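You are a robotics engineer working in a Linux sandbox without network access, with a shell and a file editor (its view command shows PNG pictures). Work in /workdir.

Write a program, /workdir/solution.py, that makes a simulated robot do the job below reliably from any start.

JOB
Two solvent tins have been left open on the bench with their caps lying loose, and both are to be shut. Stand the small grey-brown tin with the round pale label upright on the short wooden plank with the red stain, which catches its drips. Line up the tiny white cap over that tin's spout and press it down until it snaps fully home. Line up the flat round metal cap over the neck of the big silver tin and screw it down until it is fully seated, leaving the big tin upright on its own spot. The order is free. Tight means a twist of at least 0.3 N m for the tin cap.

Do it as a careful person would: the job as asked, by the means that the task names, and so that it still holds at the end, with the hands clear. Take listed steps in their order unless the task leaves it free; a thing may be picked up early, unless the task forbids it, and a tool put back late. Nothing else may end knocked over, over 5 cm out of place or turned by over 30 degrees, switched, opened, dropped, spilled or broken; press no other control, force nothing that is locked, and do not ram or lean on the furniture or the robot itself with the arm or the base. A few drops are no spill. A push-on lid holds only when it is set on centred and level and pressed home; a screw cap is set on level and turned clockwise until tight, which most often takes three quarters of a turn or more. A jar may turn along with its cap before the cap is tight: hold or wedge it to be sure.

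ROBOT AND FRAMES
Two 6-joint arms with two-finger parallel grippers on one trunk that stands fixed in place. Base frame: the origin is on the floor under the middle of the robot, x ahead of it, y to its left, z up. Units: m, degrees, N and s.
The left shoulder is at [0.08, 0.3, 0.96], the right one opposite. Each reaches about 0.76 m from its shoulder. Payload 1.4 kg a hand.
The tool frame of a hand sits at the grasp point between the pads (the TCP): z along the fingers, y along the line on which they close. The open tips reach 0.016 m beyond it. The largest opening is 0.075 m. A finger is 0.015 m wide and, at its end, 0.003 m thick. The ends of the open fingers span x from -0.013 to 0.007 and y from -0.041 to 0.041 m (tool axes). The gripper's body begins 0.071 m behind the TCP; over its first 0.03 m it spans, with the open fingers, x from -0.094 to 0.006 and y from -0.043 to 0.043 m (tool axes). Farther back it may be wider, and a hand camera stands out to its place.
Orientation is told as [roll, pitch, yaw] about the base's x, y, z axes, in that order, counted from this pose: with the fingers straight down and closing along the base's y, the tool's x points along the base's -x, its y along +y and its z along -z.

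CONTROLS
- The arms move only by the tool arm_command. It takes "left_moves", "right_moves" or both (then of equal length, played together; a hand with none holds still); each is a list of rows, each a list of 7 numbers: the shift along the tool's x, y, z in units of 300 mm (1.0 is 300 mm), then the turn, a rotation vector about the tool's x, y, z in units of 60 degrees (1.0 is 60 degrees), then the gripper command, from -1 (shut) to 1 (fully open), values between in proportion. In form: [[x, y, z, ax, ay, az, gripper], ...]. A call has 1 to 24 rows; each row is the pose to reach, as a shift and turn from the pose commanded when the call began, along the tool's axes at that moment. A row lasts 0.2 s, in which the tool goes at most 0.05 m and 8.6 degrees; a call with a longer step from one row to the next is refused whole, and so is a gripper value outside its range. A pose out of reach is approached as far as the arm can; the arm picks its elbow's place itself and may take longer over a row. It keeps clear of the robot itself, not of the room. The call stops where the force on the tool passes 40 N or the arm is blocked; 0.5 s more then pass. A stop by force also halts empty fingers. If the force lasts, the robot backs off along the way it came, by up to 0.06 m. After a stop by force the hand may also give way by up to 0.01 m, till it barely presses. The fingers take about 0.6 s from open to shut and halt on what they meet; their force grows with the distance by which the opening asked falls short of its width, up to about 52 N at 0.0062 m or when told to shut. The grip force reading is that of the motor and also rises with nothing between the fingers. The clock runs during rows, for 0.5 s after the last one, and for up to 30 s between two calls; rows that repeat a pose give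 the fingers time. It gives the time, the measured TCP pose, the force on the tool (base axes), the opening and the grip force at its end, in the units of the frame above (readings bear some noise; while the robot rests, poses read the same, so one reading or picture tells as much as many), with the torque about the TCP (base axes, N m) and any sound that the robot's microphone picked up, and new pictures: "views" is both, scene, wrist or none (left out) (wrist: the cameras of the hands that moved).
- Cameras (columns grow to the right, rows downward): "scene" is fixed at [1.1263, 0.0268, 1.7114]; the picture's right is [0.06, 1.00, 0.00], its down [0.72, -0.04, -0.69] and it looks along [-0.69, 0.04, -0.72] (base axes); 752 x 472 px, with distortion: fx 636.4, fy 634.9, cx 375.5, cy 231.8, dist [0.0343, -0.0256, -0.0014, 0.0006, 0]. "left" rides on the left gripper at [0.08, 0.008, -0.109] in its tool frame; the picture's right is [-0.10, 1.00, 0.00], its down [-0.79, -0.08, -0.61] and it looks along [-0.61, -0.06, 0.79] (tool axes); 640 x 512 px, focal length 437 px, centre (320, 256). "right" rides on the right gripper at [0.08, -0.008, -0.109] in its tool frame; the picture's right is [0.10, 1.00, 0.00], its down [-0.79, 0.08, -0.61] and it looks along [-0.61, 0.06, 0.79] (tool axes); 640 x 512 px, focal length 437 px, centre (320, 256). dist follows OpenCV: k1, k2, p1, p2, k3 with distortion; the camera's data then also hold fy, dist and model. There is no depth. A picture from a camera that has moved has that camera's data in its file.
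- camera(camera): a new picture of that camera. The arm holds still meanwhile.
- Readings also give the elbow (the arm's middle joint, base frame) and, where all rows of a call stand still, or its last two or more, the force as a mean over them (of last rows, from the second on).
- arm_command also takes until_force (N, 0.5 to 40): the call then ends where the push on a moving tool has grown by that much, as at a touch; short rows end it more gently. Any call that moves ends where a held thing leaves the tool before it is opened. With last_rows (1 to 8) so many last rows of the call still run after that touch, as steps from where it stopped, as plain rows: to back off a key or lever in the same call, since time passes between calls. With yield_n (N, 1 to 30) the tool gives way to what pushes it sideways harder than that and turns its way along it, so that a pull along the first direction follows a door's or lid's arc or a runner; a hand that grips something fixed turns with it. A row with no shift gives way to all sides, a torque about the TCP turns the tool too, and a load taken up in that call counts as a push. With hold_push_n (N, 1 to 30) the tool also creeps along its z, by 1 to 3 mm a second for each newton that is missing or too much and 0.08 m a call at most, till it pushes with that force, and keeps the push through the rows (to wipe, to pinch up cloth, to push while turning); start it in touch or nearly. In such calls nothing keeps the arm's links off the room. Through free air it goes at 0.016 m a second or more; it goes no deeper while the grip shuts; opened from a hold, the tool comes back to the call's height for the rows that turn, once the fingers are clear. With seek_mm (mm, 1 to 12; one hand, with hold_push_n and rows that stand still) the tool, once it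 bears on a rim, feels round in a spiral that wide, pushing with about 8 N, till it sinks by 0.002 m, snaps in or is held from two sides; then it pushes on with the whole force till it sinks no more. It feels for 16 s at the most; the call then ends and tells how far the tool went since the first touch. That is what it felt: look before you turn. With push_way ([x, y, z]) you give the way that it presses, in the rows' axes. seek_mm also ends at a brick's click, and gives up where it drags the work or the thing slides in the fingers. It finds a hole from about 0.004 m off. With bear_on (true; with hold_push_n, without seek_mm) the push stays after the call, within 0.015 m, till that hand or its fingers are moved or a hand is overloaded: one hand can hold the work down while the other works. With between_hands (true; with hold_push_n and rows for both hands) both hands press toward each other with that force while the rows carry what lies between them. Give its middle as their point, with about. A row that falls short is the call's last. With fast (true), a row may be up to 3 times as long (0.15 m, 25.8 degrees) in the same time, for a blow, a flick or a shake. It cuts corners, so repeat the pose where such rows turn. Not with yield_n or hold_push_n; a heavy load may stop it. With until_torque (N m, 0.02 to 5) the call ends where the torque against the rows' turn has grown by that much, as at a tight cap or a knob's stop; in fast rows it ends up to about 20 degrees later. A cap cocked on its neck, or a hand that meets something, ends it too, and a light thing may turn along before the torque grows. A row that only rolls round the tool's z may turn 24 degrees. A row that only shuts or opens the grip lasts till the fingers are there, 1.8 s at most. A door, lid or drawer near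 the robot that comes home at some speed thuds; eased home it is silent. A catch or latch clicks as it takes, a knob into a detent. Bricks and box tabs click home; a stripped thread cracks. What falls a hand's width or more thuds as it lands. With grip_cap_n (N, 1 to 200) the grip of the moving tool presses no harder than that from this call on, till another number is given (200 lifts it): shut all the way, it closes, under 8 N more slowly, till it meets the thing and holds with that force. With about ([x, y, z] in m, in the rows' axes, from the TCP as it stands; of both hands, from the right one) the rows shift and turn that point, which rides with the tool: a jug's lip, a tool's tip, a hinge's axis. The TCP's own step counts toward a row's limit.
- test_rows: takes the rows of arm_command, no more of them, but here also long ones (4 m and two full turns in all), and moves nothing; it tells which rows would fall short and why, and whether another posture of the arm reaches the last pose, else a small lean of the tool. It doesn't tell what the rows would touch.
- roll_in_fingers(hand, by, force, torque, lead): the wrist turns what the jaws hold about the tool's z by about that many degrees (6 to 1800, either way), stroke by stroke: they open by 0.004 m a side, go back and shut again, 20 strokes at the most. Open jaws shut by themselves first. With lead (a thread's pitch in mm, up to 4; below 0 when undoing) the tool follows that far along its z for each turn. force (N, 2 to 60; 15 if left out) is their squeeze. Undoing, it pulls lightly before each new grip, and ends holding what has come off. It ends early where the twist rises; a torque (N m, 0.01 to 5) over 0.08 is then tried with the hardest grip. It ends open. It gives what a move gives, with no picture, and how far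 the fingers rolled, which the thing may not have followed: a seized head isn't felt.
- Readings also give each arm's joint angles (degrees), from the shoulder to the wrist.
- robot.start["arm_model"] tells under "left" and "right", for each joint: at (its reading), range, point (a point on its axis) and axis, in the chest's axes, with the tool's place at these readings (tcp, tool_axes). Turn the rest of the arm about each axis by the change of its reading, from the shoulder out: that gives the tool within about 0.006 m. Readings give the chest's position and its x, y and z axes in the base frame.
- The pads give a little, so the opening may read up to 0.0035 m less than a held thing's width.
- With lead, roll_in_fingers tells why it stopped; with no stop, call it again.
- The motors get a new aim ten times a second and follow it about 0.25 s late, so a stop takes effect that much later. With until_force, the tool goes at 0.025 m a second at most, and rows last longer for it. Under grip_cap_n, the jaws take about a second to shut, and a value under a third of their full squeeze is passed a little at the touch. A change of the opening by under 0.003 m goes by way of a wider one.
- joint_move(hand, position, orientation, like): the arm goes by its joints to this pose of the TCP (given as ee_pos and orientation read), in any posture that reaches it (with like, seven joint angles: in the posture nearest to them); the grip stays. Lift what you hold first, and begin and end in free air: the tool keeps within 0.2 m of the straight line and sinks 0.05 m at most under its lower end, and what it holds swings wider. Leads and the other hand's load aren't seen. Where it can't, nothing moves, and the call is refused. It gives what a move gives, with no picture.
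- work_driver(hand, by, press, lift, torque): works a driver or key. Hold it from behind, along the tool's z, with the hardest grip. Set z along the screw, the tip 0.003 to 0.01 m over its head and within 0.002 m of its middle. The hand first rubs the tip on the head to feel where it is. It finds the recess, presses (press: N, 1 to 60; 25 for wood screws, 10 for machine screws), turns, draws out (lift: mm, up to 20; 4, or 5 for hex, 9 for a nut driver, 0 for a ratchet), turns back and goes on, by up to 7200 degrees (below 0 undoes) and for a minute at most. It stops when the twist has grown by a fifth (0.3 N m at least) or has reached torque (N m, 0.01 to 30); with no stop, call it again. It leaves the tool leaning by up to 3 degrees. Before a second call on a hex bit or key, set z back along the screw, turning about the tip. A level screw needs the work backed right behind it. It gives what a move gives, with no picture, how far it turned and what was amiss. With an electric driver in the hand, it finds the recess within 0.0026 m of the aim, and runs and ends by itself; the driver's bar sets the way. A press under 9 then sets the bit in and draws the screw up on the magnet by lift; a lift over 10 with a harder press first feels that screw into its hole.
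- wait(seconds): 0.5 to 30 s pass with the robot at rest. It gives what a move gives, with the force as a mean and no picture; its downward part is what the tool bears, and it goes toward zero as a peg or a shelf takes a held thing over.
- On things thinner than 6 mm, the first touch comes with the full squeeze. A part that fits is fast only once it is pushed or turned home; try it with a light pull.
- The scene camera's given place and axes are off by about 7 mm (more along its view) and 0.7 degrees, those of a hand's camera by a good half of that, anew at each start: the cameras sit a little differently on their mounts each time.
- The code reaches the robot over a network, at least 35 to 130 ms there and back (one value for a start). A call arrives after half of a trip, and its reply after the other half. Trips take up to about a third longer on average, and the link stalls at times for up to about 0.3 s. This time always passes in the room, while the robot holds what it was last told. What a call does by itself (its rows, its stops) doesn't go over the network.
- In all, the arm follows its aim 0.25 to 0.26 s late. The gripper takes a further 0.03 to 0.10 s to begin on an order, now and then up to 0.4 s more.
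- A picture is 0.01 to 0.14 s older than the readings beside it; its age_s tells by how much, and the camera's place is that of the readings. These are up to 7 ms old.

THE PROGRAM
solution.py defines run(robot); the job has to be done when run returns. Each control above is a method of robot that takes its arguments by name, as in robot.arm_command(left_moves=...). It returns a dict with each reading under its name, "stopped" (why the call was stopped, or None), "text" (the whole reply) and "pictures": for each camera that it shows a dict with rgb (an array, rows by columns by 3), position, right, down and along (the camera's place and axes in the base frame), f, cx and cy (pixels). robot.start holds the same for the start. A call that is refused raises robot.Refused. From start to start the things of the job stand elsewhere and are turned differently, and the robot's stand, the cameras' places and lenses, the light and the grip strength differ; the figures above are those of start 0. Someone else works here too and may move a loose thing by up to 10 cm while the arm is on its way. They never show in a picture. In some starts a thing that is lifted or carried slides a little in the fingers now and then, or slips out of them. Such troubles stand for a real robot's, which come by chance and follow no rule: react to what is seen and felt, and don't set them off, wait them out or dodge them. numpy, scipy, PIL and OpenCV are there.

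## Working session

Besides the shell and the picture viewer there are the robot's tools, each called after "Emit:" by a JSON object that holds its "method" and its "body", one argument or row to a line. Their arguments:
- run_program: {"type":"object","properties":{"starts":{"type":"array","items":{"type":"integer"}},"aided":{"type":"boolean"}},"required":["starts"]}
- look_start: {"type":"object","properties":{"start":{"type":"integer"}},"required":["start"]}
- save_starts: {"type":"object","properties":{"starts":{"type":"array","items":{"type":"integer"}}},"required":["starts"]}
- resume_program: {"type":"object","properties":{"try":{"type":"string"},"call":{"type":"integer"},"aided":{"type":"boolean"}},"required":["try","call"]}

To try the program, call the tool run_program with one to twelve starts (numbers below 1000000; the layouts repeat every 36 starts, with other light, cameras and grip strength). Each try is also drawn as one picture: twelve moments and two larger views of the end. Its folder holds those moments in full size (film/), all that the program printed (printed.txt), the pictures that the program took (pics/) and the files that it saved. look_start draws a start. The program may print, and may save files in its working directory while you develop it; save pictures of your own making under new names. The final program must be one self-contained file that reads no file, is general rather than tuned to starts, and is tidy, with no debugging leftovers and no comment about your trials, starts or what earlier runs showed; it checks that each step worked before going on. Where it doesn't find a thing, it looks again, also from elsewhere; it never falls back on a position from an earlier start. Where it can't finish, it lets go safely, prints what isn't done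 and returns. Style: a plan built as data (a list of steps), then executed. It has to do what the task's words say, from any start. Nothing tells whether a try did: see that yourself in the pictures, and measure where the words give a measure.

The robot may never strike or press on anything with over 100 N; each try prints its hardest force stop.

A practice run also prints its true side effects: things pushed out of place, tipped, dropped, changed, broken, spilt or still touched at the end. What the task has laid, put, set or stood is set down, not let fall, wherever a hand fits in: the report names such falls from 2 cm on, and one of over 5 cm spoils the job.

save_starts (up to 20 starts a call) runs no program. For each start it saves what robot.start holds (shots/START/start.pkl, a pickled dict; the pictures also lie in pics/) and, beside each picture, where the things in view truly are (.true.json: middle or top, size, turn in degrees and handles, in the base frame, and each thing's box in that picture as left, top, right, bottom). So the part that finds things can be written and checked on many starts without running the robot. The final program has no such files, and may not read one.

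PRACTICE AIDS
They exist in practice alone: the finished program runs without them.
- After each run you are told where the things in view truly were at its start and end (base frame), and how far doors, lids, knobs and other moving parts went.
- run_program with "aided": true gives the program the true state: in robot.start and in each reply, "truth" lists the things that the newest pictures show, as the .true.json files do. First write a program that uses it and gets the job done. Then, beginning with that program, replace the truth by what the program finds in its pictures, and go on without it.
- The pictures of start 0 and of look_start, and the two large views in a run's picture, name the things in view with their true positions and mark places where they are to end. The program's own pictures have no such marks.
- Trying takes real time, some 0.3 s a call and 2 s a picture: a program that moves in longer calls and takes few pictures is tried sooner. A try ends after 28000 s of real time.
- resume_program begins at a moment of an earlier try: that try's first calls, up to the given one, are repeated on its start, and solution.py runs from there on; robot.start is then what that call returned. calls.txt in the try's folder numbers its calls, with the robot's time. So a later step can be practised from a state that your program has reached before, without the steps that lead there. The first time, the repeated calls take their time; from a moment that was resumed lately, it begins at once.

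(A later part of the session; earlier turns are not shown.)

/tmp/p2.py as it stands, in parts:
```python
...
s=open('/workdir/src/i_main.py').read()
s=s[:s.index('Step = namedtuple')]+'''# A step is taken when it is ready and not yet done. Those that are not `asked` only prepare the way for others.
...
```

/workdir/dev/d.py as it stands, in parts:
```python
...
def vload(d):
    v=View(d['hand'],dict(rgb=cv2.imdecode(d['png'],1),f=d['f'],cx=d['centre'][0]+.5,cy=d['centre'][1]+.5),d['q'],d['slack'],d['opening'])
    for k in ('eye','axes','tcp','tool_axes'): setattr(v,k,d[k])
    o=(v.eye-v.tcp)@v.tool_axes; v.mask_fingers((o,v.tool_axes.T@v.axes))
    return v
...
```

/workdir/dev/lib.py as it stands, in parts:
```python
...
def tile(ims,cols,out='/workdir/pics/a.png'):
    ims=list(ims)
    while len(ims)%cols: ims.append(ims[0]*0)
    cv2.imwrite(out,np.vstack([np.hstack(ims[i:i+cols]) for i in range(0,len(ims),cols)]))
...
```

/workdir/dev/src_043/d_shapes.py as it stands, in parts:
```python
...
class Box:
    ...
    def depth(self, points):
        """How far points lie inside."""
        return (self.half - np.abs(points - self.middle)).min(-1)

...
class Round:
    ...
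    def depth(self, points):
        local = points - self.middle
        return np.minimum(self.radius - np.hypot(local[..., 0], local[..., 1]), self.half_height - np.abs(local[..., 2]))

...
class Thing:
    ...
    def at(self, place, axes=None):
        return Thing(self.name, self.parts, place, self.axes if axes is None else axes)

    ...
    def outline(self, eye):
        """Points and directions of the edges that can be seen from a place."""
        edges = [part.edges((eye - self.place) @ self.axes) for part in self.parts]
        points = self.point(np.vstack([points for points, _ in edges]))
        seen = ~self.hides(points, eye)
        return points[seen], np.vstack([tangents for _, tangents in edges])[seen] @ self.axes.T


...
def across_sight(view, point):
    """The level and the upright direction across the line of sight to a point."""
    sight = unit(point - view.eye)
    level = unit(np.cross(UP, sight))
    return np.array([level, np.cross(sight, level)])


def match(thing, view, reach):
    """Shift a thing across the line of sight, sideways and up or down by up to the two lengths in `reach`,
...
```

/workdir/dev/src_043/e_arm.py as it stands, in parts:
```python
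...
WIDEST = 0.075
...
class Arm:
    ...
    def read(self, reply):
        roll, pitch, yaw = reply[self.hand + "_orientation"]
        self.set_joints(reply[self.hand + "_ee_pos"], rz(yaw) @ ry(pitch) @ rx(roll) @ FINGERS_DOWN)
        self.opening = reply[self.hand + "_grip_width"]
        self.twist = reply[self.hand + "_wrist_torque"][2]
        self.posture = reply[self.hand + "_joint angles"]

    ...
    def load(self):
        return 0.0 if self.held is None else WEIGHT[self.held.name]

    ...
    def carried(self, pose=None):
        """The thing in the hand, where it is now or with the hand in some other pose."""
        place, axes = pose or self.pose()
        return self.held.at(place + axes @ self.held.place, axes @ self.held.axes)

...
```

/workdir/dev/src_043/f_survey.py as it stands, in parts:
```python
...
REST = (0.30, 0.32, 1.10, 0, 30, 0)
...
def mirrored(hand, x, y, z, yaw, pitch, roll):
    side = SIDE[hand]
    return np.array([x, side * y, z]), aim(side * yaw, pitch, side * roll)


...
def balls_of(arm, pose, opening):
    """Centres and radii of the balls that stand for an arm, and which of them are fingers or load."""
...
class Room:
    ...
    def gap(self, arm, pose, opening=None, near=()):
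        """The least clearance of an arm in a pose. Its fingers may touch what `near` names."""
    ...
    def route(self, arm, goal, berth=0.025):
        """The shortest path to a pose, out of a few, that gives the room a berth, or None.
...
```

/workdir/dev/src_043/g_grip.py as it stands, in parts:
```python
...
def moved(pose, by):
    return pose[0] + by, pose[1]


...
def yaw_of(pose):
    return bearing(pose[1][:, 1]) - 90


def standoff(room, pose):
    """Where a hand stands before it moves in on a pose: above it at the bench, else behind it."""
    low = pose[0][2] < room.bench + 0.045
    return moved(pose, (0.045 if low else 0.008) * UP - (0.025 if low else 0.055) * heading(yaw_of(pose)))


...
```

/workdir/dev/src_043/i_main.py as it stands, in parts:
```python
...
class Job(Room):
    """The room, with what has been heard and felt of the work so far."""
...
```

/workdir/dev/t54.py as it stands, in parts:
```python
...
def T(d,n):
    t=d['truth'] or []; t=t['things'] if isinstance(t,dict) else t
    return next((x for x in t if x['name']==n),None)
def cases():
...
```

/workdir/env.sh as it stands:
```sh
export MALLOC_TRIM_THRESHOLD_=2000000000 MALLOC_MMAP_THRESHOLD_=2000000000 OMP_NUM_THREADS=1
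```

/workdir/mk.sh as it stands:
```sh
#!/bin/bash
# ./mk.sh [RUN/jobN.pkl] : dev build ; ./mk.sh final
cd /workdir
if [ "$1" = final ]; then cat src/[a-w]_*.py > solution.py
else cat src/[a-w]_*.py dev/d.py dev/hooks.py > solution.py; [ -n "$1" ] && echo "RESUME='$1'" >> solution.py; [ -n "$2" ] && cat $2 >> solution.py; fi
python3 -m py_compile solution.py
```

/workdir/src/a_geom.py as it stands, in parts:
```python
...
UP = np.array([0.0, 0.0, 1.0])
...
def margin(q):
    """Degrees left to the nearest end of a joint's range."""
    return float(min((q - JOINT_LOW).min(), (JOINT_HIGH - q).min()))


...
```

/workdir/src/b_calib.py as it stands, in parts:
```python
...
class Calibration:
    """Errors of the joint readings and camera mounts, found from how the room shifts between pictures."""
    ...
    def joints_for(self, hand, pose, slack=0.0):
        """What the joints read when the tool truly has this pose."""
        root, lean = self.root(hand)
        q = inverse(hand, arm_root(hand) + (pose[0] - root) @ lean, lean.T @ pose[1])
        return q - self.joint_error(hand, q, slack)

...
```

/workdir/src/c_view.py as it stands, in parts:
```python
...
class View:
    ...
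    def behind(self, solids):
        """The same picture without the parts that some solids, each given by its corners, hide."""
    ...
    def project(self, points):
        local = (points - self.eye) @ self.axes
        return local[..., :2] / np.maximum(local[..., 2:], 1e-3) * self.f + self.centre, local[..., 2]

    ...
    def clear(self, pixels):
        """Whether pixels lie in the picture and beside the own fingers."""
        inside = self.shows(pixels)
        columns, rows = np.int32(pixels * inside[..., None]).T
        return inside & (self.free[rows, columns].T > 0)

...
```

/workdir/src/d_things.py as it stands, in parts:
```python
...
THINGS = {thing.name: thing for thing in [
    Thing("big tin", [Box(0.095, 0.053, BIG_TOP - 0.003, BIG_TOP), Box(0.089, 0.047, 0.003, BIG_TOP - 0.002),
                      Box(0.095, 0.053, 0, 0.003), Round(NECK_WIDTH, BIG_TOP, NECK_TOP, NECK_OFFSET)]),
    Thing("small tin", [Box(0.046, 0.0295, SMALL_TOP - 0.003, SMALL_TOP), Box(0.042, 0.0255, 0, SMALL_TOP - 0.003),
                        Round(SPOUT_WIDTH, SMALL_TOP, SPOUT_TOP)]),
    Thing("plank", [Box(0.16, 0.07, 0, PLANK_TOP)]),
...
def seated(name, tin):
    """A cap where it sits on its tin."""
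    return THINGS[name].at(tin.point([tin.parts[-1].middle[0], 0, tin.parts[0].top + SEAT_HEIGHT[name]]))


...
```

```bash
cd /workdir && . env.sh && grep -h -B1 "plank is not" runs/047*/log.txt | cut -c1-100; cat dev/lib.py | head -30; cat dev/mock.py | head -60; ls runs/047_start301282 | grep -E "^v1[2-5]|job"
```

```text
95[170]     match r 95 plank [5.  0.8] s0.24
Trouble with 'stand the small tin on the plank': the plank is not where it was seen.
--
129[214]     match r 129 plank [ 0.7 -2.3] s0.31
Trouble with 'stand the small tin on the plank': the plank is not where it was seen.
import glob,pickle,time,sys,json,os
for _f in sorted(glob.glob('/workdir/src/[a-w]_*.py')): exec(compile(open(_f).read(),_f,'exec'))
np.set_printoptions(precision=2,suppress=True,linewidth=200)
def rpy_to_R(o): return rz(o[2])@ry(o[1])@rx(o[0])@FINGERS_DOWN
def mk(d,prev=None):
    h=d['cam']; q=inverse(h,np.array(d[h+'_ee_pos']),rpy_to_R(d[h+'_orientation']))
    return View(h,d['pic'],q,np.tanh((inverse(h,*d['cmd'][h])-q)/0.1),d[h+'_grip_width'])
def tile(ims,cols,out='/workdir/pics/a.png'):
    ims=list(ims)
    while len(ims)%cols: ims.append(ims[0]*0)
    cv2.imwrite(out,np.vstack([np.hstack(ims[i:i+cols]) for i in range(0,len(ims),cols)]))
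exec(open('/workdir/dev/d.py').read())
def loadrun(run):
    D,cd=pickle.load(open(run+'/cal.pkl','rb')); c=Calibration(); c.__dict__.update(cd); n=int(run.split('start')[-1])%36; T={}
    for f in glob.glob(f'/workdir/shots/{n}/pics/*.true.json'):
        for t in json.load(open(f))['things']: T[t['name']]=t
    OFF={'thinner tin':[0,0],'tin cap':[-.06,.1],'naphtha tin':[-.02,.2],'spout cap':[-.07,.27]}
    for k in OFF:
        if k in T: b=np.array(T[k]['centre'][:2])-OFF[k]
    for k in OFF: T.setdefault(k,dict(centre=[*(b+OFF[k]),.9],yaw=-90))
    return [vload(d) for d in D],c,T
def crop(v,things,centre,size,out=240,gamma=1.0,dots=True):
    c,d=v.project(np.asarray(centre,float))
    if d<0.05 or not v.shows(c): return None
    sc=out/(size*v.f/d); up=v.project(np.asarray(centre)+[0,0,.01])[0]-c; up/=np.linalg.norm(up); A=sc*np.array([[-up[1],up[0]],[-up[0],-up[1]]])
    M=np.c_[A,out/2-A@c]; im=cv2.warpAffine(np.uint8(255*(v.rgb[:,:,::-1]/255)**gamma),M,(out,out),flags=cv2.INTER_CUBIC)
    for th in things if dots else []:
        p=v.project(th.outline(v.eye)[0])[0]
        for x,ok in zip(p@A.T+M[:,2],v.clear(p)): cv2.circle(im,np.int32(x*8),8,(0,255,0) if ok else (0,0,255),-1,cv2.LINE_AA,3)
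    return im
exec(open('/workdir/dev/lib.py').read())
import traceback
L=pickle.load(open('/workdir/dev/layouts.pkl','rb')); start=pickle.load(open('/workdir/shots/0/start.pkl','rb'))
class R0: start=start; Refused=KeyError
LOG=[]; ST={}
def play(s,cmds,**o):
    for a,p in cmds.items():
        a.command=p[-1]; a.q=a.joints_for(a.goal); a.slack=np.zeros(6); ST['rows']+=len(p); ST['m']=min(ST['m'],min(margin(q) for q in p))
        if a.grip>-1: a.opening=(a.grip+1)/2*WIDEST
    s.sounds.append('heard: snap')
Rig.play=play; Arm.anchor=lambda s,q:None
def grasp(a,n): a.grip=-1; a.opening=GRIPS[n].width; ST['turn0']=yaw_of(a.goal)
Room.confirm=lambda s,a,n,strict=1:np.zeros(3)
swing_in_fingers=lambda j,a:0
def lr(s): s.rest(s.arms)
Room.look_round=lr
def cap_offset(job,arm): return arm.carried().place-mouth_of(job.things[TIN_OF[arm.held.name]]).place
_f=Arm.follow
def follow(s,path,speed=.5,free=True,force=0.,keep=NO_JOINTS):
    y=yaw_of(s.goal); _f(s,path,speed,False,force,keep)
    if force>0 and s.held is None and s.grip<0: ST['turn']+=y-yaw_of(s.goal); s.twist=max(0.05,(ST['turn']-260)*.02)
    else: s.twist=0
Arm.follow=follow
def pit(R): return round(float(np.degrees(np.arccos(-R[2,2]))))
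_m=move_in
def move_in(j,a,n,p): LOG.append(f"{a.hand[0]}:{n[0]}{n.split()[-1][0]} y{round(yaw_of(p))} p{pit(p[1])}"+(f" h{p[0][2]-.9:.2f}" if 'tin' in n else '')); _m(j,a,n,p)
_c=choose_stroke
def choose_stroke(*a): r=_c(*a); LOG.append(f"st{r[1]}/{r[2]}"); return r
_w=Room.watch
def watch(j,a,p,s):
    _w(j,a,p,s); e=a.goal[0]+a.goal[1]@CAMERA_PLACE[a.hand]; u=unit((p-e)*[1,1,0]); r=(p-e)@a.goal[1]@CAMERA_AXES[a.hand]; assert r[1]<0; LOG.append(f"w{np.linalg.norm(p-e):.2f}/{np.degrees(np.arccos(abs(u@s))):.0f}")
Room.watch=watch
_s=slide_big_tin
def slide_big_tin(j,t): LOG.append(f"SLIDE{((t.place-j.things['big tin'].place)[:2]*100).round()}{bearing(t.axes[:,0]):.0f}"); _s(j,t)
def make(n,dx,move=None):
    b,pl=L[n]; b=b+[dx,0]; job=Job(R0); job.bench=.9; job.edge=b[0]-.15
    job.things={k:THINGS[k].at([*(b+o),.9],rz(-90)) for k,o in {'big tin':[0,0],'metal cap':[-.06,.1],'small tin':[-.02,.2],'white cap':[-.07,.27]}.items()}
    job.things['plank']=THINGS['plank'].at([pl[0][0]+dx,pl[0][1],.9],rz(pl[1]))
    if move: job.things[move[0]].place+=move[1]

    for a in job.arms: a.goal=mirrored(a.hand,*REST); a.q=a.command=a.joints_for(a.goal); a.twist=0
    return job
def sim(n,dx,move=None):
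    LOG.clear(); ST.update(rows=0,m=99,turn=0); job=make(n,dx,move); t=time.time(); import io,contextlib; o=io.StringIO()
    try:
        with contextlib.redirect_stdout(o): carry_out(job)
    except Exception: LOG.append(traceback.format_exc()[-400:])
    nd=[s.name[:14] for s in PLAN if not s.done(job)]
    return not nd and not o.getvalue(),f"{n} {dx:+.2f} {move or ''} {' '.join(LOG)} |m{ST['m']:.0f} {time.time()-t:.0f}s {'NOT DONE '+str(nd) if nd else ''} {set(l.split(': ')[-1] for l in o.getvalue().splitlines()) or ''}"
if __name__=='__main__':
    for n in eval(sys.argv[1]):
        for dx in eval(sys.argv[2]): print(sim(n,dx)[1],flush=True)
job118.pkl
job173.pkl
job239.pkl
job32.pkl
v121_left.pkl
v123_left.pkl
v131_right.pkl
v132_right.pkl
v159_left.pkl
```

```bash
cd /workdir && . env.sh && cat > dev/t61.py <<'EOF'
exec(open('/workdir/dev/t54.py').read().split("if __name__")[0])
ims=[]
for name,d,v0,v,tin,pl,ax,t in cases():
    if not name.startswith('047'): continue
    p=THINGS['plank'].at(*d['things']['plank'][1:]); v=v.behind([tin.outline(v.eye)[0]]); s=match(p,v,(.004,.0025))
    print(name,round(s.support,2),v.eye,p.place)
    if '300949' in name or '301171' in name:
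        im=v.rgb[:,:,::-1].copy(); x=v.project(p.outline(v.eye)[0])[0]
        for a,ok in zip(x,v.clear(x)): cv2.circle(im,np.int32(a),2,(0,255,0) if ok else (0,0,255),-1)
        ims.append(im[::-1,::-1])
tile(ims,2)
EOF
python3 dev/t61.py
```

```text
047_start300061 0.61 [ 0.62 -0.06  1.01] [0.67 0.17 0.9 ]
047_start300172 0.74 [0.64 0.1  1.  ] [0.63 0.33 0.9 ]
047_start300283 0.65 [0.58 0.12 1.02] [0.58 0.41 0.9 ]
047_start300394 0.58 [0.57 0.04 1.01] [0.58 0.27 0.9 ]
047_start300505 0.66 [0.55 0.05 1.01] [0.55 0.29 0.9 ]
047_start300616 0.62 [0.56 0.1  1.01] [0.54 0.33 0.9 ]
047_start300727 0.74 [0.5  0.07 1.  ] [0.51 0.27 0.9 ]
047_start300838 0.59 [0.64 0.07 1.01] [0.63 0.31 0.9 ]
047_start300949 0.24 [ 0.59 -0.    1.  ] [0.62 0.23 0.9 ]
047_start300949 0.3 [0.59 0.   1.  ] [0.62 0.23 0.9 ]
047_start301060 0.79 [ 0.56 -0.01  1.  ] [0.59 0.22 0.9 ]
047_start301171 0.31 [0.48 0.04 1.  ] [0.6  0.21 0.9 ]
047_start301171 0.36 [0.48 0.04 1.  ] [0.6  0.21 0.9 ]
047_start301282 0.82 [0.62 0.09 1.  ] [0.62 0.3  0.9 ]
```

View /workdir/pics/a.png

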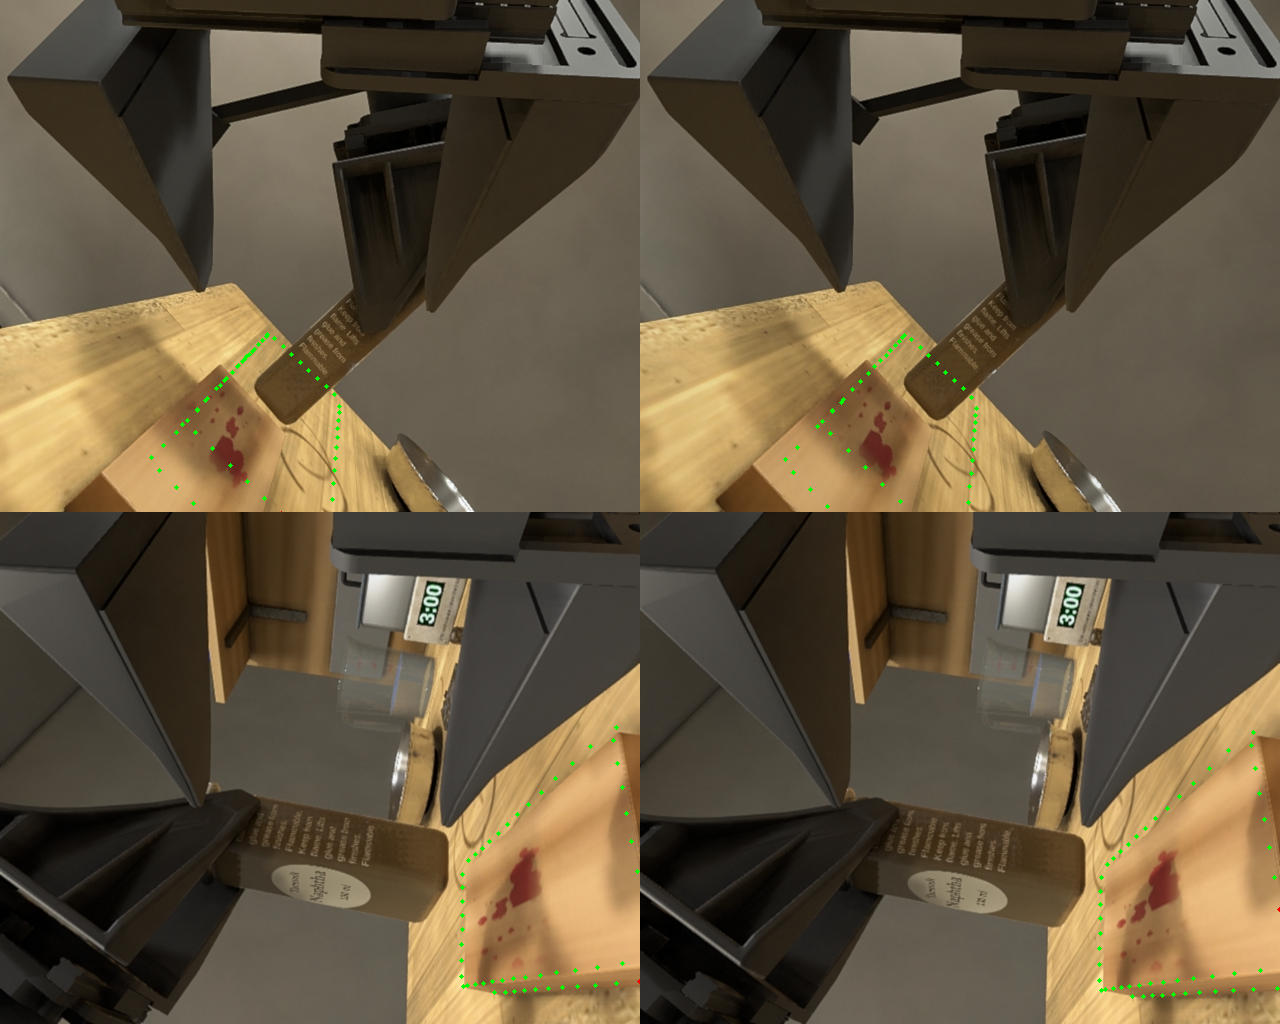

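```bash
cd /workdir && . env.sh && L=runs/047_start300949/log.txt; grep -n -E "FOUND|STEP|watch|plank|SWING|Trouble" $L | cut -c1-240 | head -24; cat > dev/t62.py <<'EOF'
exec(open('/workdir/dev/t54.py').read().split("if __name__")[0])
ims=[]
cal=Calibration(); cal.__dict__.update(pickle.load(open('/workdir/runs/047_start300949/base.pkl','rb'))['cal']); print(cal.errors)
for name,d,v0,v,tin,pl,ax,t in cases():
    if name!='047_start300949': continue
    p=THINGS['plank'].at(*d['things']['plank'][1:])
    print(v.q,v.slack,margin(v.q),v.eye,T(d,'finish test plank'),t)
    im=v.rgb[:,:,::-1].copy()
    for th in p,tin:
        x=v.project(th.outline(v.eye)[0])[0]
        for a,ok in zip(x,v.clear(x)): cv2.circle(im,np.int32(a),2,(0,255,0) if ok else (0,0,255),-1)
    ims.append(im[::-1,::-1])
tile(ims,2)
EOF
python3 dev/t62.py
```

```text
3:32[35] FOUND bench 0.8972 edge 0.493 big tin [ 651. -164.  896.] -90 s0.53; small tin [628.  36. 897.] 88 s0.53; plank [616. 231. 897.] 91 s0.58; metal cap [589. -64. 897.] 0 s0.69; white cap [577. 105. 897.] 0 s0.68
4:32[35] STEP press the white cap home on the small tin
9:44[76]   watch right [ 555.  -27. 1011.] yaw -234 pitch 59
34:82[137] FOUND bench 0.8972 edge 0.493 big tin [ 651. -163.  896.] -89 s0.54; small tin [628.  35. 897.] 90 s0.44; plank [616. 231. 897.] 91 s0.60; metal cap [589. -64. 897.] 0 s0.69; white cap [ 629.   35. 1009.] 0 s0.62
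35:82[137] STEP stand the small tin on the plank
40:94[170]   watch right [579. 136. 996.] yaw -269 pitch 61
41:95[170]     match r 95 plank [5.  0.8] s0.24
42:Trouble with 'stand the small tin on the plank': the plank is not where it was seen.
59:135[235] FOUND bench 0.8972 edge 0.493 big tin [ 651. -163.  896.] -89 s0.54; small tin [629.  35. 897.] 89 s0.44; plank [616. 231. 897.] 91 s0.60; metal cap [589. -64. 897.] 0 s0.69; white cap [ 630.   34. 1009.] 0 s0.61
60:135[235] STEP stand the small tin on the plank
65:147[269]   watch right [579. 136. 996.] yaw -269 pitch 61
66:148[269]     match r 148 plank [3.3 3. ] s0.30
67:149[269]   SWING -2 naphtha tin:[[0.612, 0.227, 1.019], -96.0, 0, [0.957, 1.082]]
80:184[324] FOUND bench 0.8972 edge 0.493 big tin [ 651. -163.  896.] -90 s0.53; small tin [620. 232. 918.] 83 s0.46; plank [616. 231. 897.] 91 s0.58; metal cap [589. -64. 897.] 0 s0.69; white cap [ 620.  232. 1029.] 0 s0.55
81:184[324] STEP bring the big tin within reach of both hands
93:216[383] FOUND bench 0.8972 edge 0.493 big tin [ 650. -150.  896.] -78 s0.53; small tin [620. 232. 918.] 83 s0.45; plank [616. 231. 897.] 91 s0.58; metal cap [589. -64. 897.] 0 s0.68; white cap [ 620.  232. 1029.] 0 s0.56
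94:216[383] STEP set the metal cap on the big tin's neck
99:228[417]   watch left [ 603.  -73. 1116.] yaw -115 pitch 73
134:271[476] FOUND bench 0.8972 edge 0.493 big tin [ 650. -150.  896.] -78 s0.47; small tin [620. 232. 918.] 83 s0.46; plank [616. 231. 897.] 91 s0.57; metal cap [ 656. -174. 1077.] 0 s0.51; white cap [ 620.  232. 1029.] 0 s0.57
135:271[476] STEP screw the metal cap tight
193:377[629] FOUND bench 0.8972 edge 0.493 big tin [ 653. -152.  897.] -70 s0.47; small tin [620. 232. 918.] 84 s0.46; plank [616. 231. 897.] 91 s0.58; metal cap [ 662. -175. 1074.] 0 s0.50; white cap [ 620.  232. 1029.] 0 s0.56
194:377[629] STEP leave the big tin on its own spot
206:409[684] FOUND bench 0.8972 edge 0.493 big tin [ 651. -166.  897.] -89 s0.49; small tin [620. 232. 918.] 83 s0.45; plank [616. 231. 897.] 91 s0.58; metal cap [ 652. -190. 1074.] 0 s0.51; white cap [ 620.  232. 1029.] 0 s0.55
{'left': array([ 1.3 ,  0.53,  0.47,  1.25, -2.67, -1.77, -2.82, -1.28,  6.39, -0.21, -0.41,  0.01, 12.51,  2.42, -1.57,  0.11, -0.95]), 'right': array([  0.75,  -0.2 ,  -0.46,  -5.49,  -0.56,   2.6 ,   1.56,  -1.49,   0.33,  -0.16,  -0.11,   0.06, -12.84,  -2.56,   1.43,  -0.1 ,   0.06])}
[ 36.14  60.43  30.76  36.92  24.4  -63.39] [ 0.92  1.   -1.    1.    0.93 -1.  ] 3.760271533414773 [ 0.59 -0.    1.  ] {'name': 'finish test plank', 'centre': [0.611, 0.226, 0.91], 'size': [0.16, 0.07, 0.02], 'yaw': -89.0, 'tilt': 0, 'foot_top_z': [0.9, 0.92]} {'name': 'naphtha tin', 'centre': [0.611, 0.227, 1.02], 'size': [0.048, 0.031, 0.125], 'yaw': -96.0, 'tilt': 0, 'foot_top_z': [0.957, 1.083]}
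[ 36.21  59.97  32.1   35.32  24.43 -63.25] [ 0.75 -1.    1.   -1.    1.   -1.  ] 5.104761829937445 [0.59 0.   1.  ] {'name': 'finish test plank', 'centre': [0.611, 0.226, 0.91], 'size': [0.16, 0.07, 0.02], 'yaw': -89.0, 'tilt': 0, 'foot_top_z': [0.9, 0.92]} {'name': 'naphtha tin', 'centre': [0.612, 0.227, 1.019], 'size': [0.048, 0.031, 0.125], 'yaw': -96.0, 'tilt': 0, 'foot_top_z': [0.956, 1.082]}
```

View /workdir/pics/a.png

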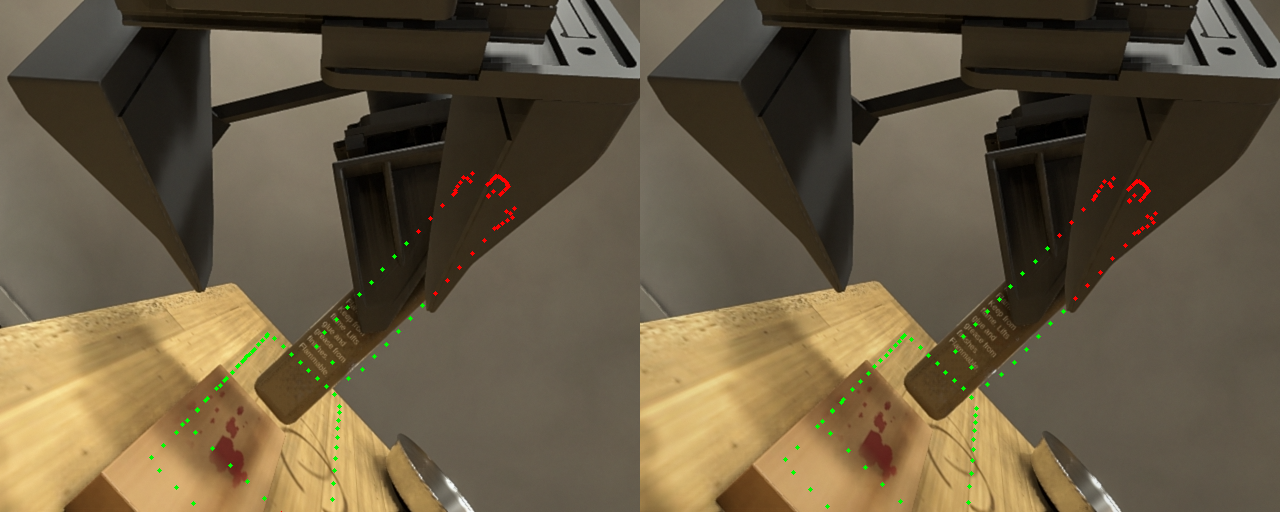

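```bash
cd /workdir && . env.sh && cat > dev/t63.py <<'EOF'
exec(open('/workdir/dev/t54.py').read().split("if __name__")[0])
ims=[]
for n in 148,149:
    d=pickle.load(open(f'/workdir/runs/047_start300949/v{n}_right.pkl','rb')); v=vload(d); (pl,ax),op,held=d['arms']['left']
    tin=THINGS['small tin'].at(pl+ax@held[1],ax@held[2]); p=THINGS['plank'].at(*d['things']['plank'][1:])
    a=d['state']['arms']['right']
    print(v.q,'cmd',a['command'],a['posture'],v.eye*1000)
    im=v.rgb[:,:,::-1].copy()
    for th in p,tin:
        x=v.project(th.outline(v.eye)[0])[0]
        for a,ok in zip(x,v.clear(x)): cv2.circle(im,np.int32(a),2,(0,255,0) if ok else (0,0,255),-1)
    ims.append(im[::-1,::-1])
tile(ims,2)
EOF
python3 dev/t63.py; sed -n '143,151p' runs/047_start300949/calls.txt; ls runs/047_start300949/pics | grep -E "right.json" | tr '\n' ' '
```

```text
[ 36.21  59.97  32.1   35.32  24.43 -63.25] cmd [ 36.42  60.    32.45  35.19  24.25 -62.84] [36.2, 60.2, 0.0, 31.6, 36.0, 65.6, -63.2] [ 587.45    0.29 1003.43]
[ 36.26  59.89  32.    35.14  24.41 -63.24] cmd [ 36.42  60.    32.45  35.19  24.25 -62.84] [36.2, 60.2, 0.0, 31.6, 36.0, 65.6, -63.2] [ 587.78    0.68 1005.19]
143 251.5 s arm_command
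144 257.2 s arm_command
145 259.8 s arm_command
146 265.8 s arm_command
147 268.9 s arm_command
148 269.0 s camera
149 269.3 s camera
150 271.8 s arm_command
151 272.8 s arm_command
000_right.json 008_right.json 012_right.json 015_right.json 018_right.json 022_right.json 026_right.json 029_right.json 032_right.json 036_right.json 055_right.json 057_right.json 062_right.json 085_right.json 088_right.json 092_right.json 095_right.json 099_right.json 117_right.json 148_right.json 151_right.json 154_right.json 158_right.json 161_right.json 177_right.json 178_right.json 202_right.json 206_right.json 209_right.json 212_right.json 215_right.json 220_right.json 222_right.json 238_right.json 241_right.json 244_right.json 247_right.json 250_right.json 255_right.json 257_right.json 267_right.json 271_right.json 275_right.json 280_right.json 297_right.json 300_right.json 303_right.json 306_right.json 309_right.json 322_right.json 324_right.json 339_right.json 354_right.json 367_right.json 380_right.json 408_right.json 411_right.json 414_right.json 418_right.json 421_right.json 425_right.json 427_right.json 442_right.json 445_right.json 448_right.json 451_right.json 454_right.json 
```

View /workdir/pics/a.png

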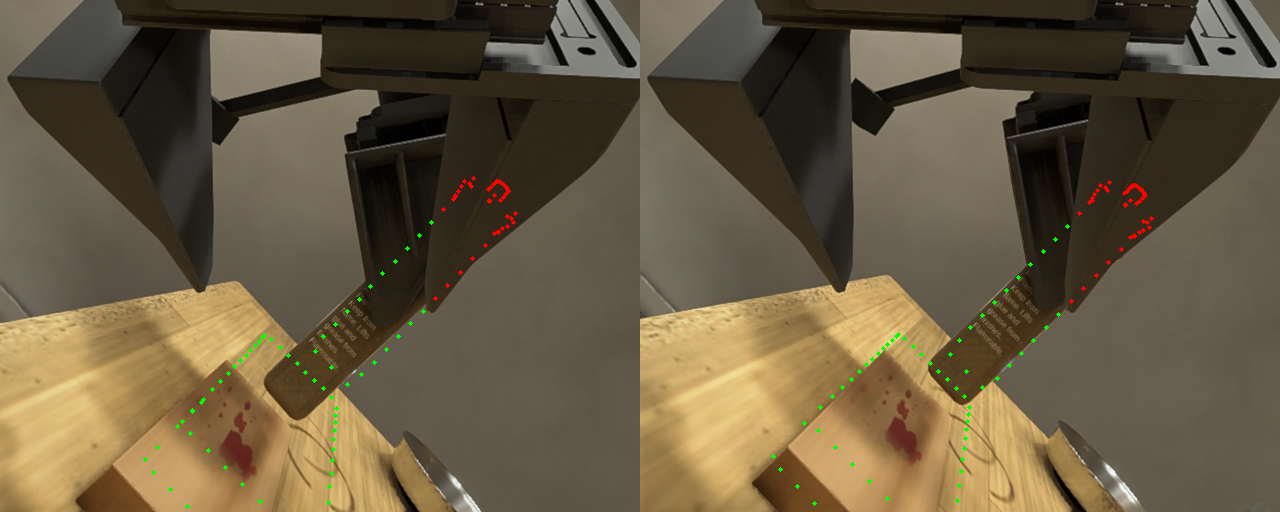

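```bash
cd /workdir && for n in 117 177 178; do cat runs/047_start300949/pics/${n}_right.json | tr -d '\n '; echo; done; . env.sh; cat > dev/t64.py <<'EOF'
exec(open('/workdir/dev/t54.py').read().split("if __name__")[0])
for name,d,v0,v,tin,pl,ax,t in cases():
    p=THINGS['plank'].at(*d['things']['plank'][1:]); v=v.behind([tin.outline(v.eye)[0]]); s=match(p,v,(.004,.0025)); w=match(p,v,(.02,.03))
    a=d['state']['arms'][v.hand]
    sh=across_sight(v,p.place)@(w.place-p.place)*1000
    if np.abs(sh).max()>3 or s.support<.53 or v.q[2]<45: print(name,round(s.support,2),round(w.support,2),sh.round(0),'q',v.q.round(),'cmd-q',(a['command']-v.q).round(1))
EOF
python3 dev/t64.py
```

```text
{"position":[0.5936,-0.0096,0.9997],"right":[-0.7525,-0.1441,-0.6427],"down":[-0.6535,0.0415,0.7559],"along":[-0.0822,0.9887,-0.1254],"f":437.3,"cx":320.0,"cy":256.0,"age_s":0.034}
{"position":[0.5943,-0.008,0.9989],"right":[-0.7471,-0.1388,-0.65],"down":[-0.6597,0.035,0.7507],"along":[-0.0815,0.9897,-0.1177],"f":437.3,"cx":320.0,"cy":256.0,"age_s":0.025}
{"position":[0.5945,-0.0073,1.0007],"right":[-0.7438,-0.1367,-0.6542],"down":[-0.6635,0.032,0.7475],"along":[-0.0813,0.9901,-0.1145],"f":437.3,"cx":320.0,"cy":256.0,"age_s":0.035}
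028_start303 0.62 0.63 [ 2. -0.] q [ 42.  67.  32.   5.  20. -89.] cmd-q [ 0.2  1.  -0.8  0.5 -0.3  0.5]
028_start304 0.62 0.62 [ 1. -1.] q [  50.   56.   43.   32.   12. -108.] cmd-q [-0.   1.  -1.2 -0.1  0.2 -0.4]
028_start305 0.67 0.67 [-2. -1.] q [ 39.  67.  37.   5.  18. -83.] cmd-q [ 0.1  0.6  0.1 -0.3  0.1 -0.5]
028_start310 0.6 0.6 [ 0. -2.] q [ 40.  64.  42.   0.  27. -90.] cmd-q [ 0.2  0.8 -0.5  0.2 -0.4  0.4]
028_start333 0.75 0.75 [ 1. -1.] q [ 35.  71.  32. -12.  20. -74.] cmd-q [ 0.3  0.8 -0.4  0.4 -0.7 -0.2]
029_start333 0.74 0.73 [ 1. -1.] q [ 35.  70.  32. -12.  19. -74.] cmd-q [ 0.1  1.3 -1.3  0.9 -0.2 -0.3]
029_start341 0.71 0.71 [-0. -0.] q [ 38.  67.  36.   6.  18. -83.] cmd-q [ 0.   0.7 -0.1  0.1  0.3 -0.3]
029_start356 0.84 0.79 [-1. -2.] q [ 47.  69.  36. -14.  -2. -74.] cmd-q [-0.   1.2 -1.8  1.3  0.1 -0.1]
029_start367 0.74 0.74 [ 1. -1.] q [ 47.  70.  34. -11.  18. -74.] cmd-q [ 0.2  1.8 -2.8  1.4 -0.4 -0.3]
029_start403 0.72 0.72 [ 3. -0.] q [ 48.  71.  33. -10.  17. -74.] cmd-q [ 0.2  0.9 -0.8  0.2 -0.  -0.1]
029_start438 0.65 0.64 [-3. -1.] q [ 32.  69.  32.  11.  28. -90.] cmd-q [ 0.4  1.  -0.7 -0.7 -0.3  0.3]
032_start517 0.7 0.71 [-0. -2.] q [ 43.  55.  41.  28.  24. -57.] cmd-q [ 0.2  0.6 -0.6 -0.7 -0.3  0.4]
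034_start4022 0.47 0.5 [3. 2.] q [ 47.  49.  51.  24.  24. -62.] cmd-q [ 0.3  0.7 -0.5 -0.4 -0.2  0.2]
034_start5029 0.53 0.54 [-2. -2.] q [ 36.  55.  44.  15.  17. -53.] cmd-q [ 0.3  0.9 -0.6  0.5 -0.3  0.1]
034_start5029 0.65 0.64 [-1. -2.] q [ 36.  55.  43.  15.  17. -53.] cmd-q [ 0.2  0.9 -0.   0.1 -0.3  0.1]
035_start4022 0.55 0.55 [4. 1.] q [ 47.  49.  51.  23.  24. -62.] cmd-q [ 0.3  0.9 -1.1 -0.2 -0.2  0.4]
035_start4022 0.54 0.55 [4. 1.] q [ 47.  49.  51.  24.  24. -62.] cmd-q [ 0.3  0.8 -0.7 -0.8 -0.3  0.4]
037_start20017 0.56 0.62 [ 1. -3.] q [ 31.  54.  42.  26.  26. -61.] cmd-q [ 0.3  1.  -0.5  0.1 -0.6  0.4]
037_start20020 0.73 0.73 [ 0. -2.] q [ 42.  68.  39. -14.  24. -73.] cmd-q [ 0.3  1.1 -1.1  0.2 -0.5 -0.1]
037_start20023 0.65 0.65 [ 2. -1.] q [ 48.  71.  33. -11.  17. -74.] cmd-q [ 0.2  1.3 -1.6  0.3 -0.3 -0.2]
037_start20032 0.78 0.81 [ 0. -1.] q [ 46.  60.  34.  14.  16. -55.] cmd-q [ 0.3  1.2 -1.8  0.  -0.2  0. ]
039_start20023 0.68 0.68 [ 2. -0.] q [ 48.  71.  34. -11.  17. -73.] cmd-q [ 0.1  1.6 -2.3  0.8 -0.3 -0.5]
040_start20023 0.67 0.67 [ 1. -1.] q [ 48.  71.  32. -11.  17. -73.] cmd-q [ 0.2  1.  -1.   0.5 -0.1 -0.4]
043_start20018 0.45 0.46 [-2. -3.] q [ 45.  34.  79. -10.   8. -48.] cmd-q [-0.   1.  -1.1  0.9  0.  -0.2]
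043_start20018 0.43 0.44 [-1. -2.] q [ 45.  34.  79. -10.   8. -48.] cmd-q [-0.   0.9 -1.   0.9  0.1 -0.2]
043_start20024 0.6 0.62 [-8. -3.] q [ 38.  46.  58.   1. -12. -40.] cmd-q [-0.3  0.4  0.  -0.7  0.4 -0.4]
043_start20027 0.45 0.55 [12. 10.] q [ 33.  54.  30.  63.  45. -36.] cmd-q [ 0.2  0.2  0.4 -0.4  0.6  0. ]
043_start20027 0.47 0.47 [ 0. -1.] q [ 33.  53.  33.  62.  45. -36.] cmd-q [ 0.1  1.3 -1.8  0.6  0.7 -0.4]
043_start20033 0.7 0.7 [ 1. -1.] q [ 38.  65.  40.   4.  19. -83.] cmd-q [-0.2  1.7 -2.5  1.2  0.6 -0.7]
043_start20048 0.79 0.83 [ 1. -3.] q [ 42.  70.  34. -14.  15. -75.] cmd-q [-0.   1.7 -2.3  1.4  0.2 -0.2]
047_start300061 0.61 0.63 [ 2. -4.] q [ 31.  53.  44.  25.  24. -61.] cmd-q [ 0.2  0.6 -0.2  0.3 -0.2  0.5]
047_start300172 0.74 0.71 [-0. -2.] q [ 42.  67.  42. -17.  25. -72.] cmd-q [ 0.2  1.2 -1.2  0.3 -0.5 -0.3]
047_start300283 0.65 0.65 [ 1. -1.] q [ 46.  65.  37.   6.  20. -85.] cmd-q [ 0.2  1.1 -1.3 -0.2 -0.2 -0.4]
047_start300505 0.66 0.66 [-0. -0.] q [ 43.  53.  44.  27.  24. -57.] cmd-q [ 0.4  0.9 -0.5 -1.  -0.5  0.3]
047_start300838 0.59 0.59 [ 1. -1.] q [ 39.  63.  44.  -0.  27. -91.] cmd-q [ 0.2  0.4  0.9 -1.  -0.2  0.5]
047_start300949 0.24 0.33 [-13.   2.] q [ 36.  60.  31.  37.  24. -63.] cmd-q [ 0.3 -0.2  1.3 -1.4 -0.2  0.5]
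047_start300949 0.3 0.3 [3. 3.] q [ 36.  60.  32.  35.  24. -63.] cmd-q [ 0.2  0.   0.3 -0.1 -0.2  0.4]
047_start301171 0.31 0.35 [ 1. -3.] q [ 26.  71.  37. -15.  56.  81.] cmd-q [ 0.2  1.6 -2.1  1.  -0.4  0.3]
047_start301171 0.36 0.39 [-0. -3.] q [ 26.  72.  36. -14.  56.  81.] cmd-q [ 0.3  1.2 -1.4  0.5 -0.4  0.5]
```

```bash
cd /workdir && cat > solution.py <<'EOF'
def run(robot):
    import numpy as np
    def show(r):
        print(r["t"], r["right_ee_pos"], r["right_orientation"], r["right_joint angles"], r["right_contact_force"], r["right_elbow"], r["stopped"] if "stopped" in r else "")
    show(robot.start)
    for k in range(3):
        p=robot.camera(camera="right")["pictures"]["right"]; print(p["position"])
    robot.camera(camera="scene")
    show(robot.wait(seconds=1))
    p=robot.camera(camera="right")["pictures"]["right"]; print(p["position"])
    show(robot.wait(seconds=2))
    p=robot.camera(camera="right")["pictures"]["right"]; print(p["position"])
    robot.camera(camera="scene")
EOF
```

```text
(no output)
```

Emit:
{"method": "resume_program", "body": {
  "try": "047_start300949",
  "call": 94,
  "aided": true
}}

```text
start 300949: the program ran to its end; ended at 173 s after 9 calls; force stops 0; side effects: naphtha tin is still touched; picture: runs/048_start300949/film.png
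truly, at the start (base frame, m): naphtha tin middle [0.62, 0.03, 0.962], turned -90.0 degrees; finish test plank middle [0.611, 0.226, 0.91], turned -89.0 degrees; thinner tin middle [0.64, -0.17, 0.993], turned -90.0 degrees; spout cap middle [0.57, 0.1, 0.908], turned -90.0 degrees; tin cap middle [0.58, -0.07, 0.906], turned -90.0 degrees
truly, at the end (base frame, m): naphtha tin middle [0.61, 0.226, 1.02], turned -97.0 degrees; finish test plank middle [0.611, 0.226, 0.91], turned -89.0 degrees; thinner tin middle [0.64, -0.17, 0.993], turned -90.0 degrees; spout cap middle [0.716, 0.029, 0.907], turned -95.0 degrees; tin cap middle [0.58, -0.07, 0.906], turned -90.0 degrees; grimy bridge cover middle [0.825, 0.35, 0.908], turned -78.0 degrees; parts dish middle [0.85, 0.5, 0.921], turned -90.0 degrees
168.6 [0.5836, 0.1234, 0.9786] [-45.9, -35.7, 126.9] [36.1, 60.0, 0.0, 31.7, 36.6, 65.5, -63.2] [3.7, 1.8, 2.3] [0.2636, -0.1531, 1.0917] None
[ 0.5935 -0.01    1.0001]
[ 0.5937 -0.0096  1.001 ]
[ 0.5936 -0.0097  1.0005]
170.6 [0.5839, 0.1238, 0.9785] [-46.1, -35.7, 127.0] [36.1, 60.0, 0.0, 31.9, 36.3, 65.5, -63.2] [5.5, 3.8, 1.5] [0.2636, -0.1531, 1.0917] None
[ 0.5929 -0.01    0.9973]
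173.2 [0.5838, 0.1239, 0.9782] [-46.1, -35.7, 127.0] [36.1, 60.0, 0.0, 31.9, 36.3, 65.5, -63.2] [5.1, 2.6, 1.4] [0.2636, -0.1531, 1.0917] None
[ 0.5928 -0.0099  0.9971]
```

```bash
cd /workdir && ./mk.sh final; ls runs/048_start300949/pics | grep png | tail -8; python3 - <<'EOF'
import cv2,numpy as np,glob
fs=sorted(glob.glob('/workdir/runs/048_start300949/pics/*right.png'))[-5:]
ims=[cv2.imread(f)[::-1,::-1] for f in fs]
sc=cv2.imread(sorted(glob.glob('/workdir/runs/048_start300949/pics/*scene.png'))[-1]); ims.append(cv2.resize(sc[40:360,200:600],(640,512)))
cv2.imwrite('/tmp/a.png',np.vstack([np.hstack(ims[:3]),np.hstack(ims[3:])]))
EOF
```

```text
118_right.png
119_right.png
120_right.png
121_scene.png
123_right.png
125_right.png
126_scene.png
```

View /tmp/a.png

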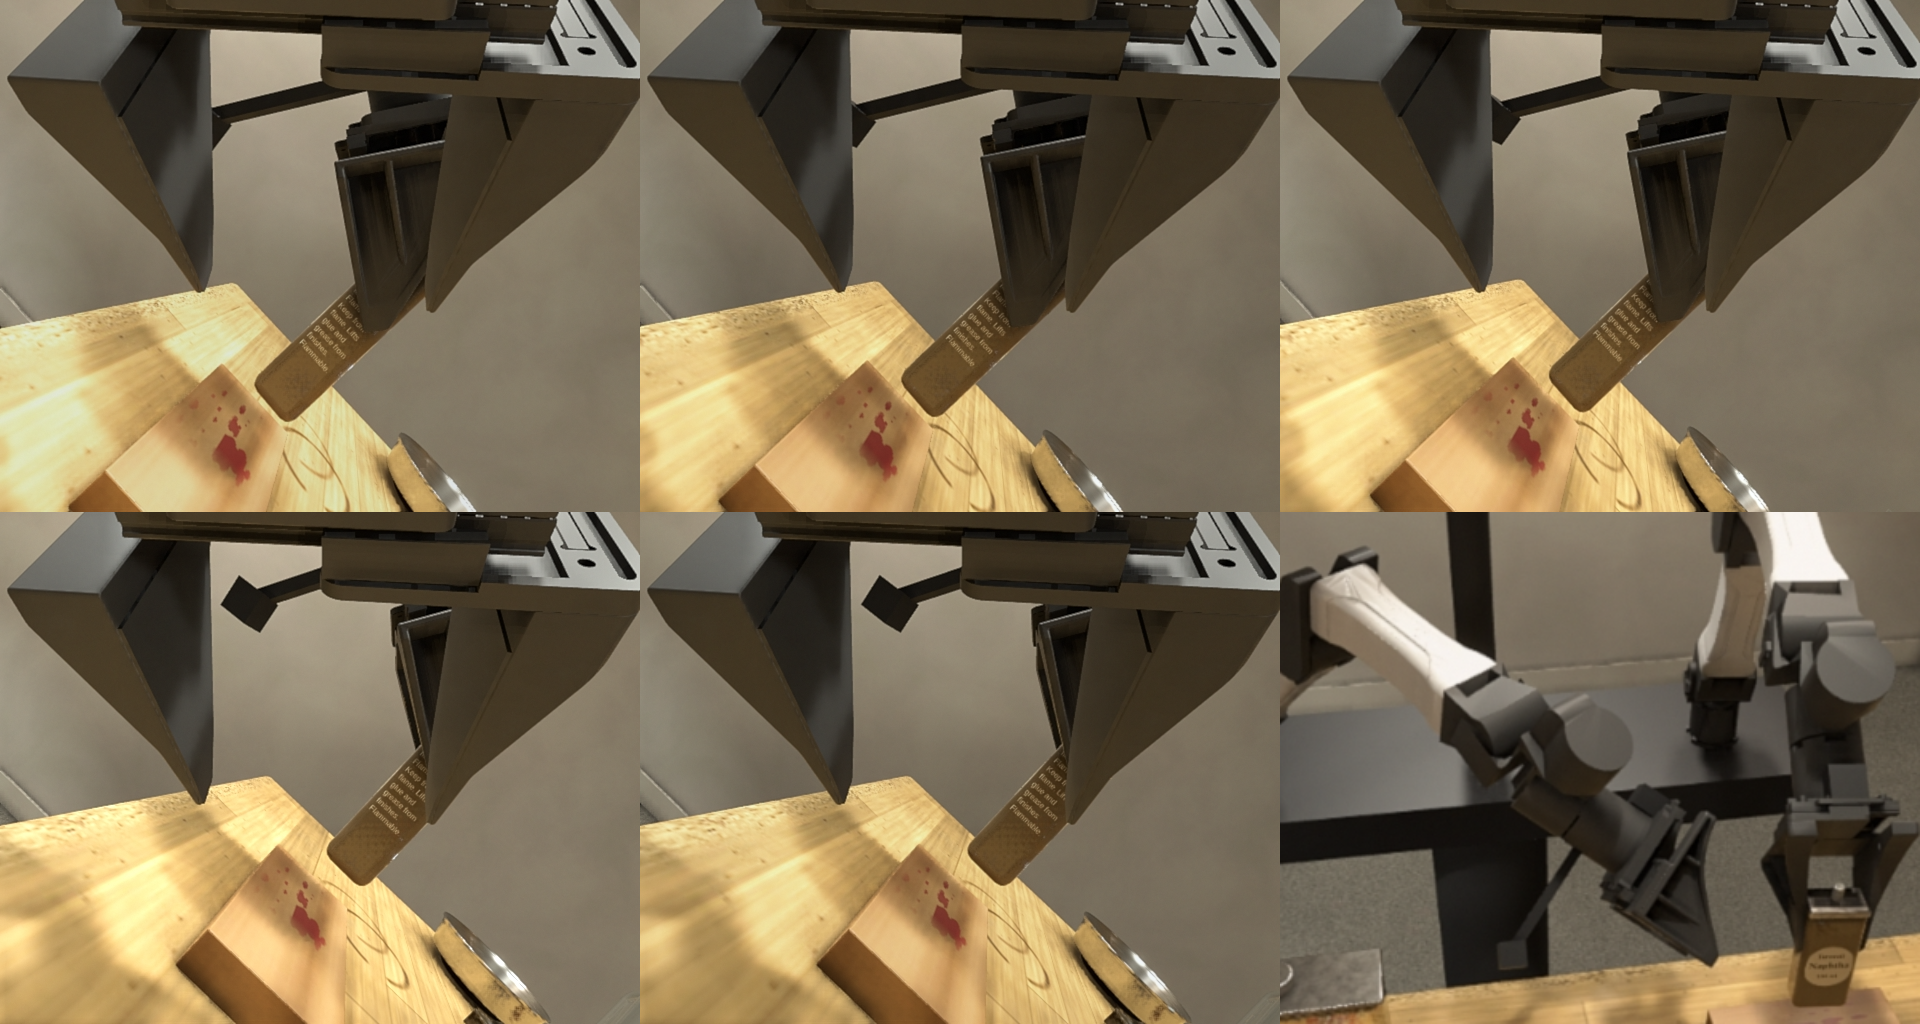

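```bash
cd /workdir && . env.sh && cat > dev/t65.py <<'EOF'
exec(open('/workdir/dev/lib.py').read())
run='/workdir/runs/047_start301282/'
base=pickle.load(open(run+'base.pkl','rb')); d=pickle.load(open(run+'v132_right.pkl','rb'))['state']
class R0: start=base['start']; Refused=KeyError
def tun(t): return None if t is None else THINGS[t[0]].at(t[1],t[2])
job=Job(R0); job.rig.calibration.__dict__.update(base['cal'])
for a in job.arms: a.__dict__.update(d['arms'][a.hand]); a.held=tun(a.held)
job.things={n:tun(t) for n,t in d['things'].items()}; job.__dict__.update(d['job'])
l,r=job.arms
pose=moved(l.goal,-.042*UP); job.things['small tin']=l.carried(moved(l.goal,-.04*UP)); l.held=None; l.opening=WIDEST; l.goal=standoff(job,pose)
job.things['white cap']=seated('white cap',job.things['small tin'])
for a in l,r:
    print(a.hand,a.goal[0],yaw_of(a.goal),'gap',job.gap(a,a.goal),a.joints_for(a.goal))
    for b in .025,.011: 
        t=time.time(); p=job.route(a,mirrored(a.hand,*REST),b); print('  ',b,p and len(p),round(time.time()-t,1))
    centres, radii, fingers = balls_of(a, a.goal, a.opening)
    print({n:round((-t.depth(centres)-radii).min(),3) for n,t in job.things.items()})
EOF
python3 dev/t65.py
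```

```text
left [0.56 0.3  1.  ] -0.3283548259305462 gap -0.0006804193020690224 [ 0.01 15.02 98.55 13.38  2.06  2.62]
   0.025 None 0.7
   0.011 None 0.7
{'big tin': np.float64(0.361), 'plank': np.float64(0.067), 'metal cap': np.float64(0.293), 'small tin': np.float64(0.023), 'white cap': np.float64(0.046)}
right [0.58 0.22 0.97] -234.31210682958695 gap -0.0006804193020690224 [ 43.9   60.55  50.79  -7.39  23.2  -84.23]
   0.025 None 1.0
   0.011 None 1.1
{'big tin': np.float64(0.131), 'plank': np.float64(0.044), 'metal cap': np.float64(0.102), 'small tin': np.float64(0.029), 'white cap': np.float64(0.053)}
```

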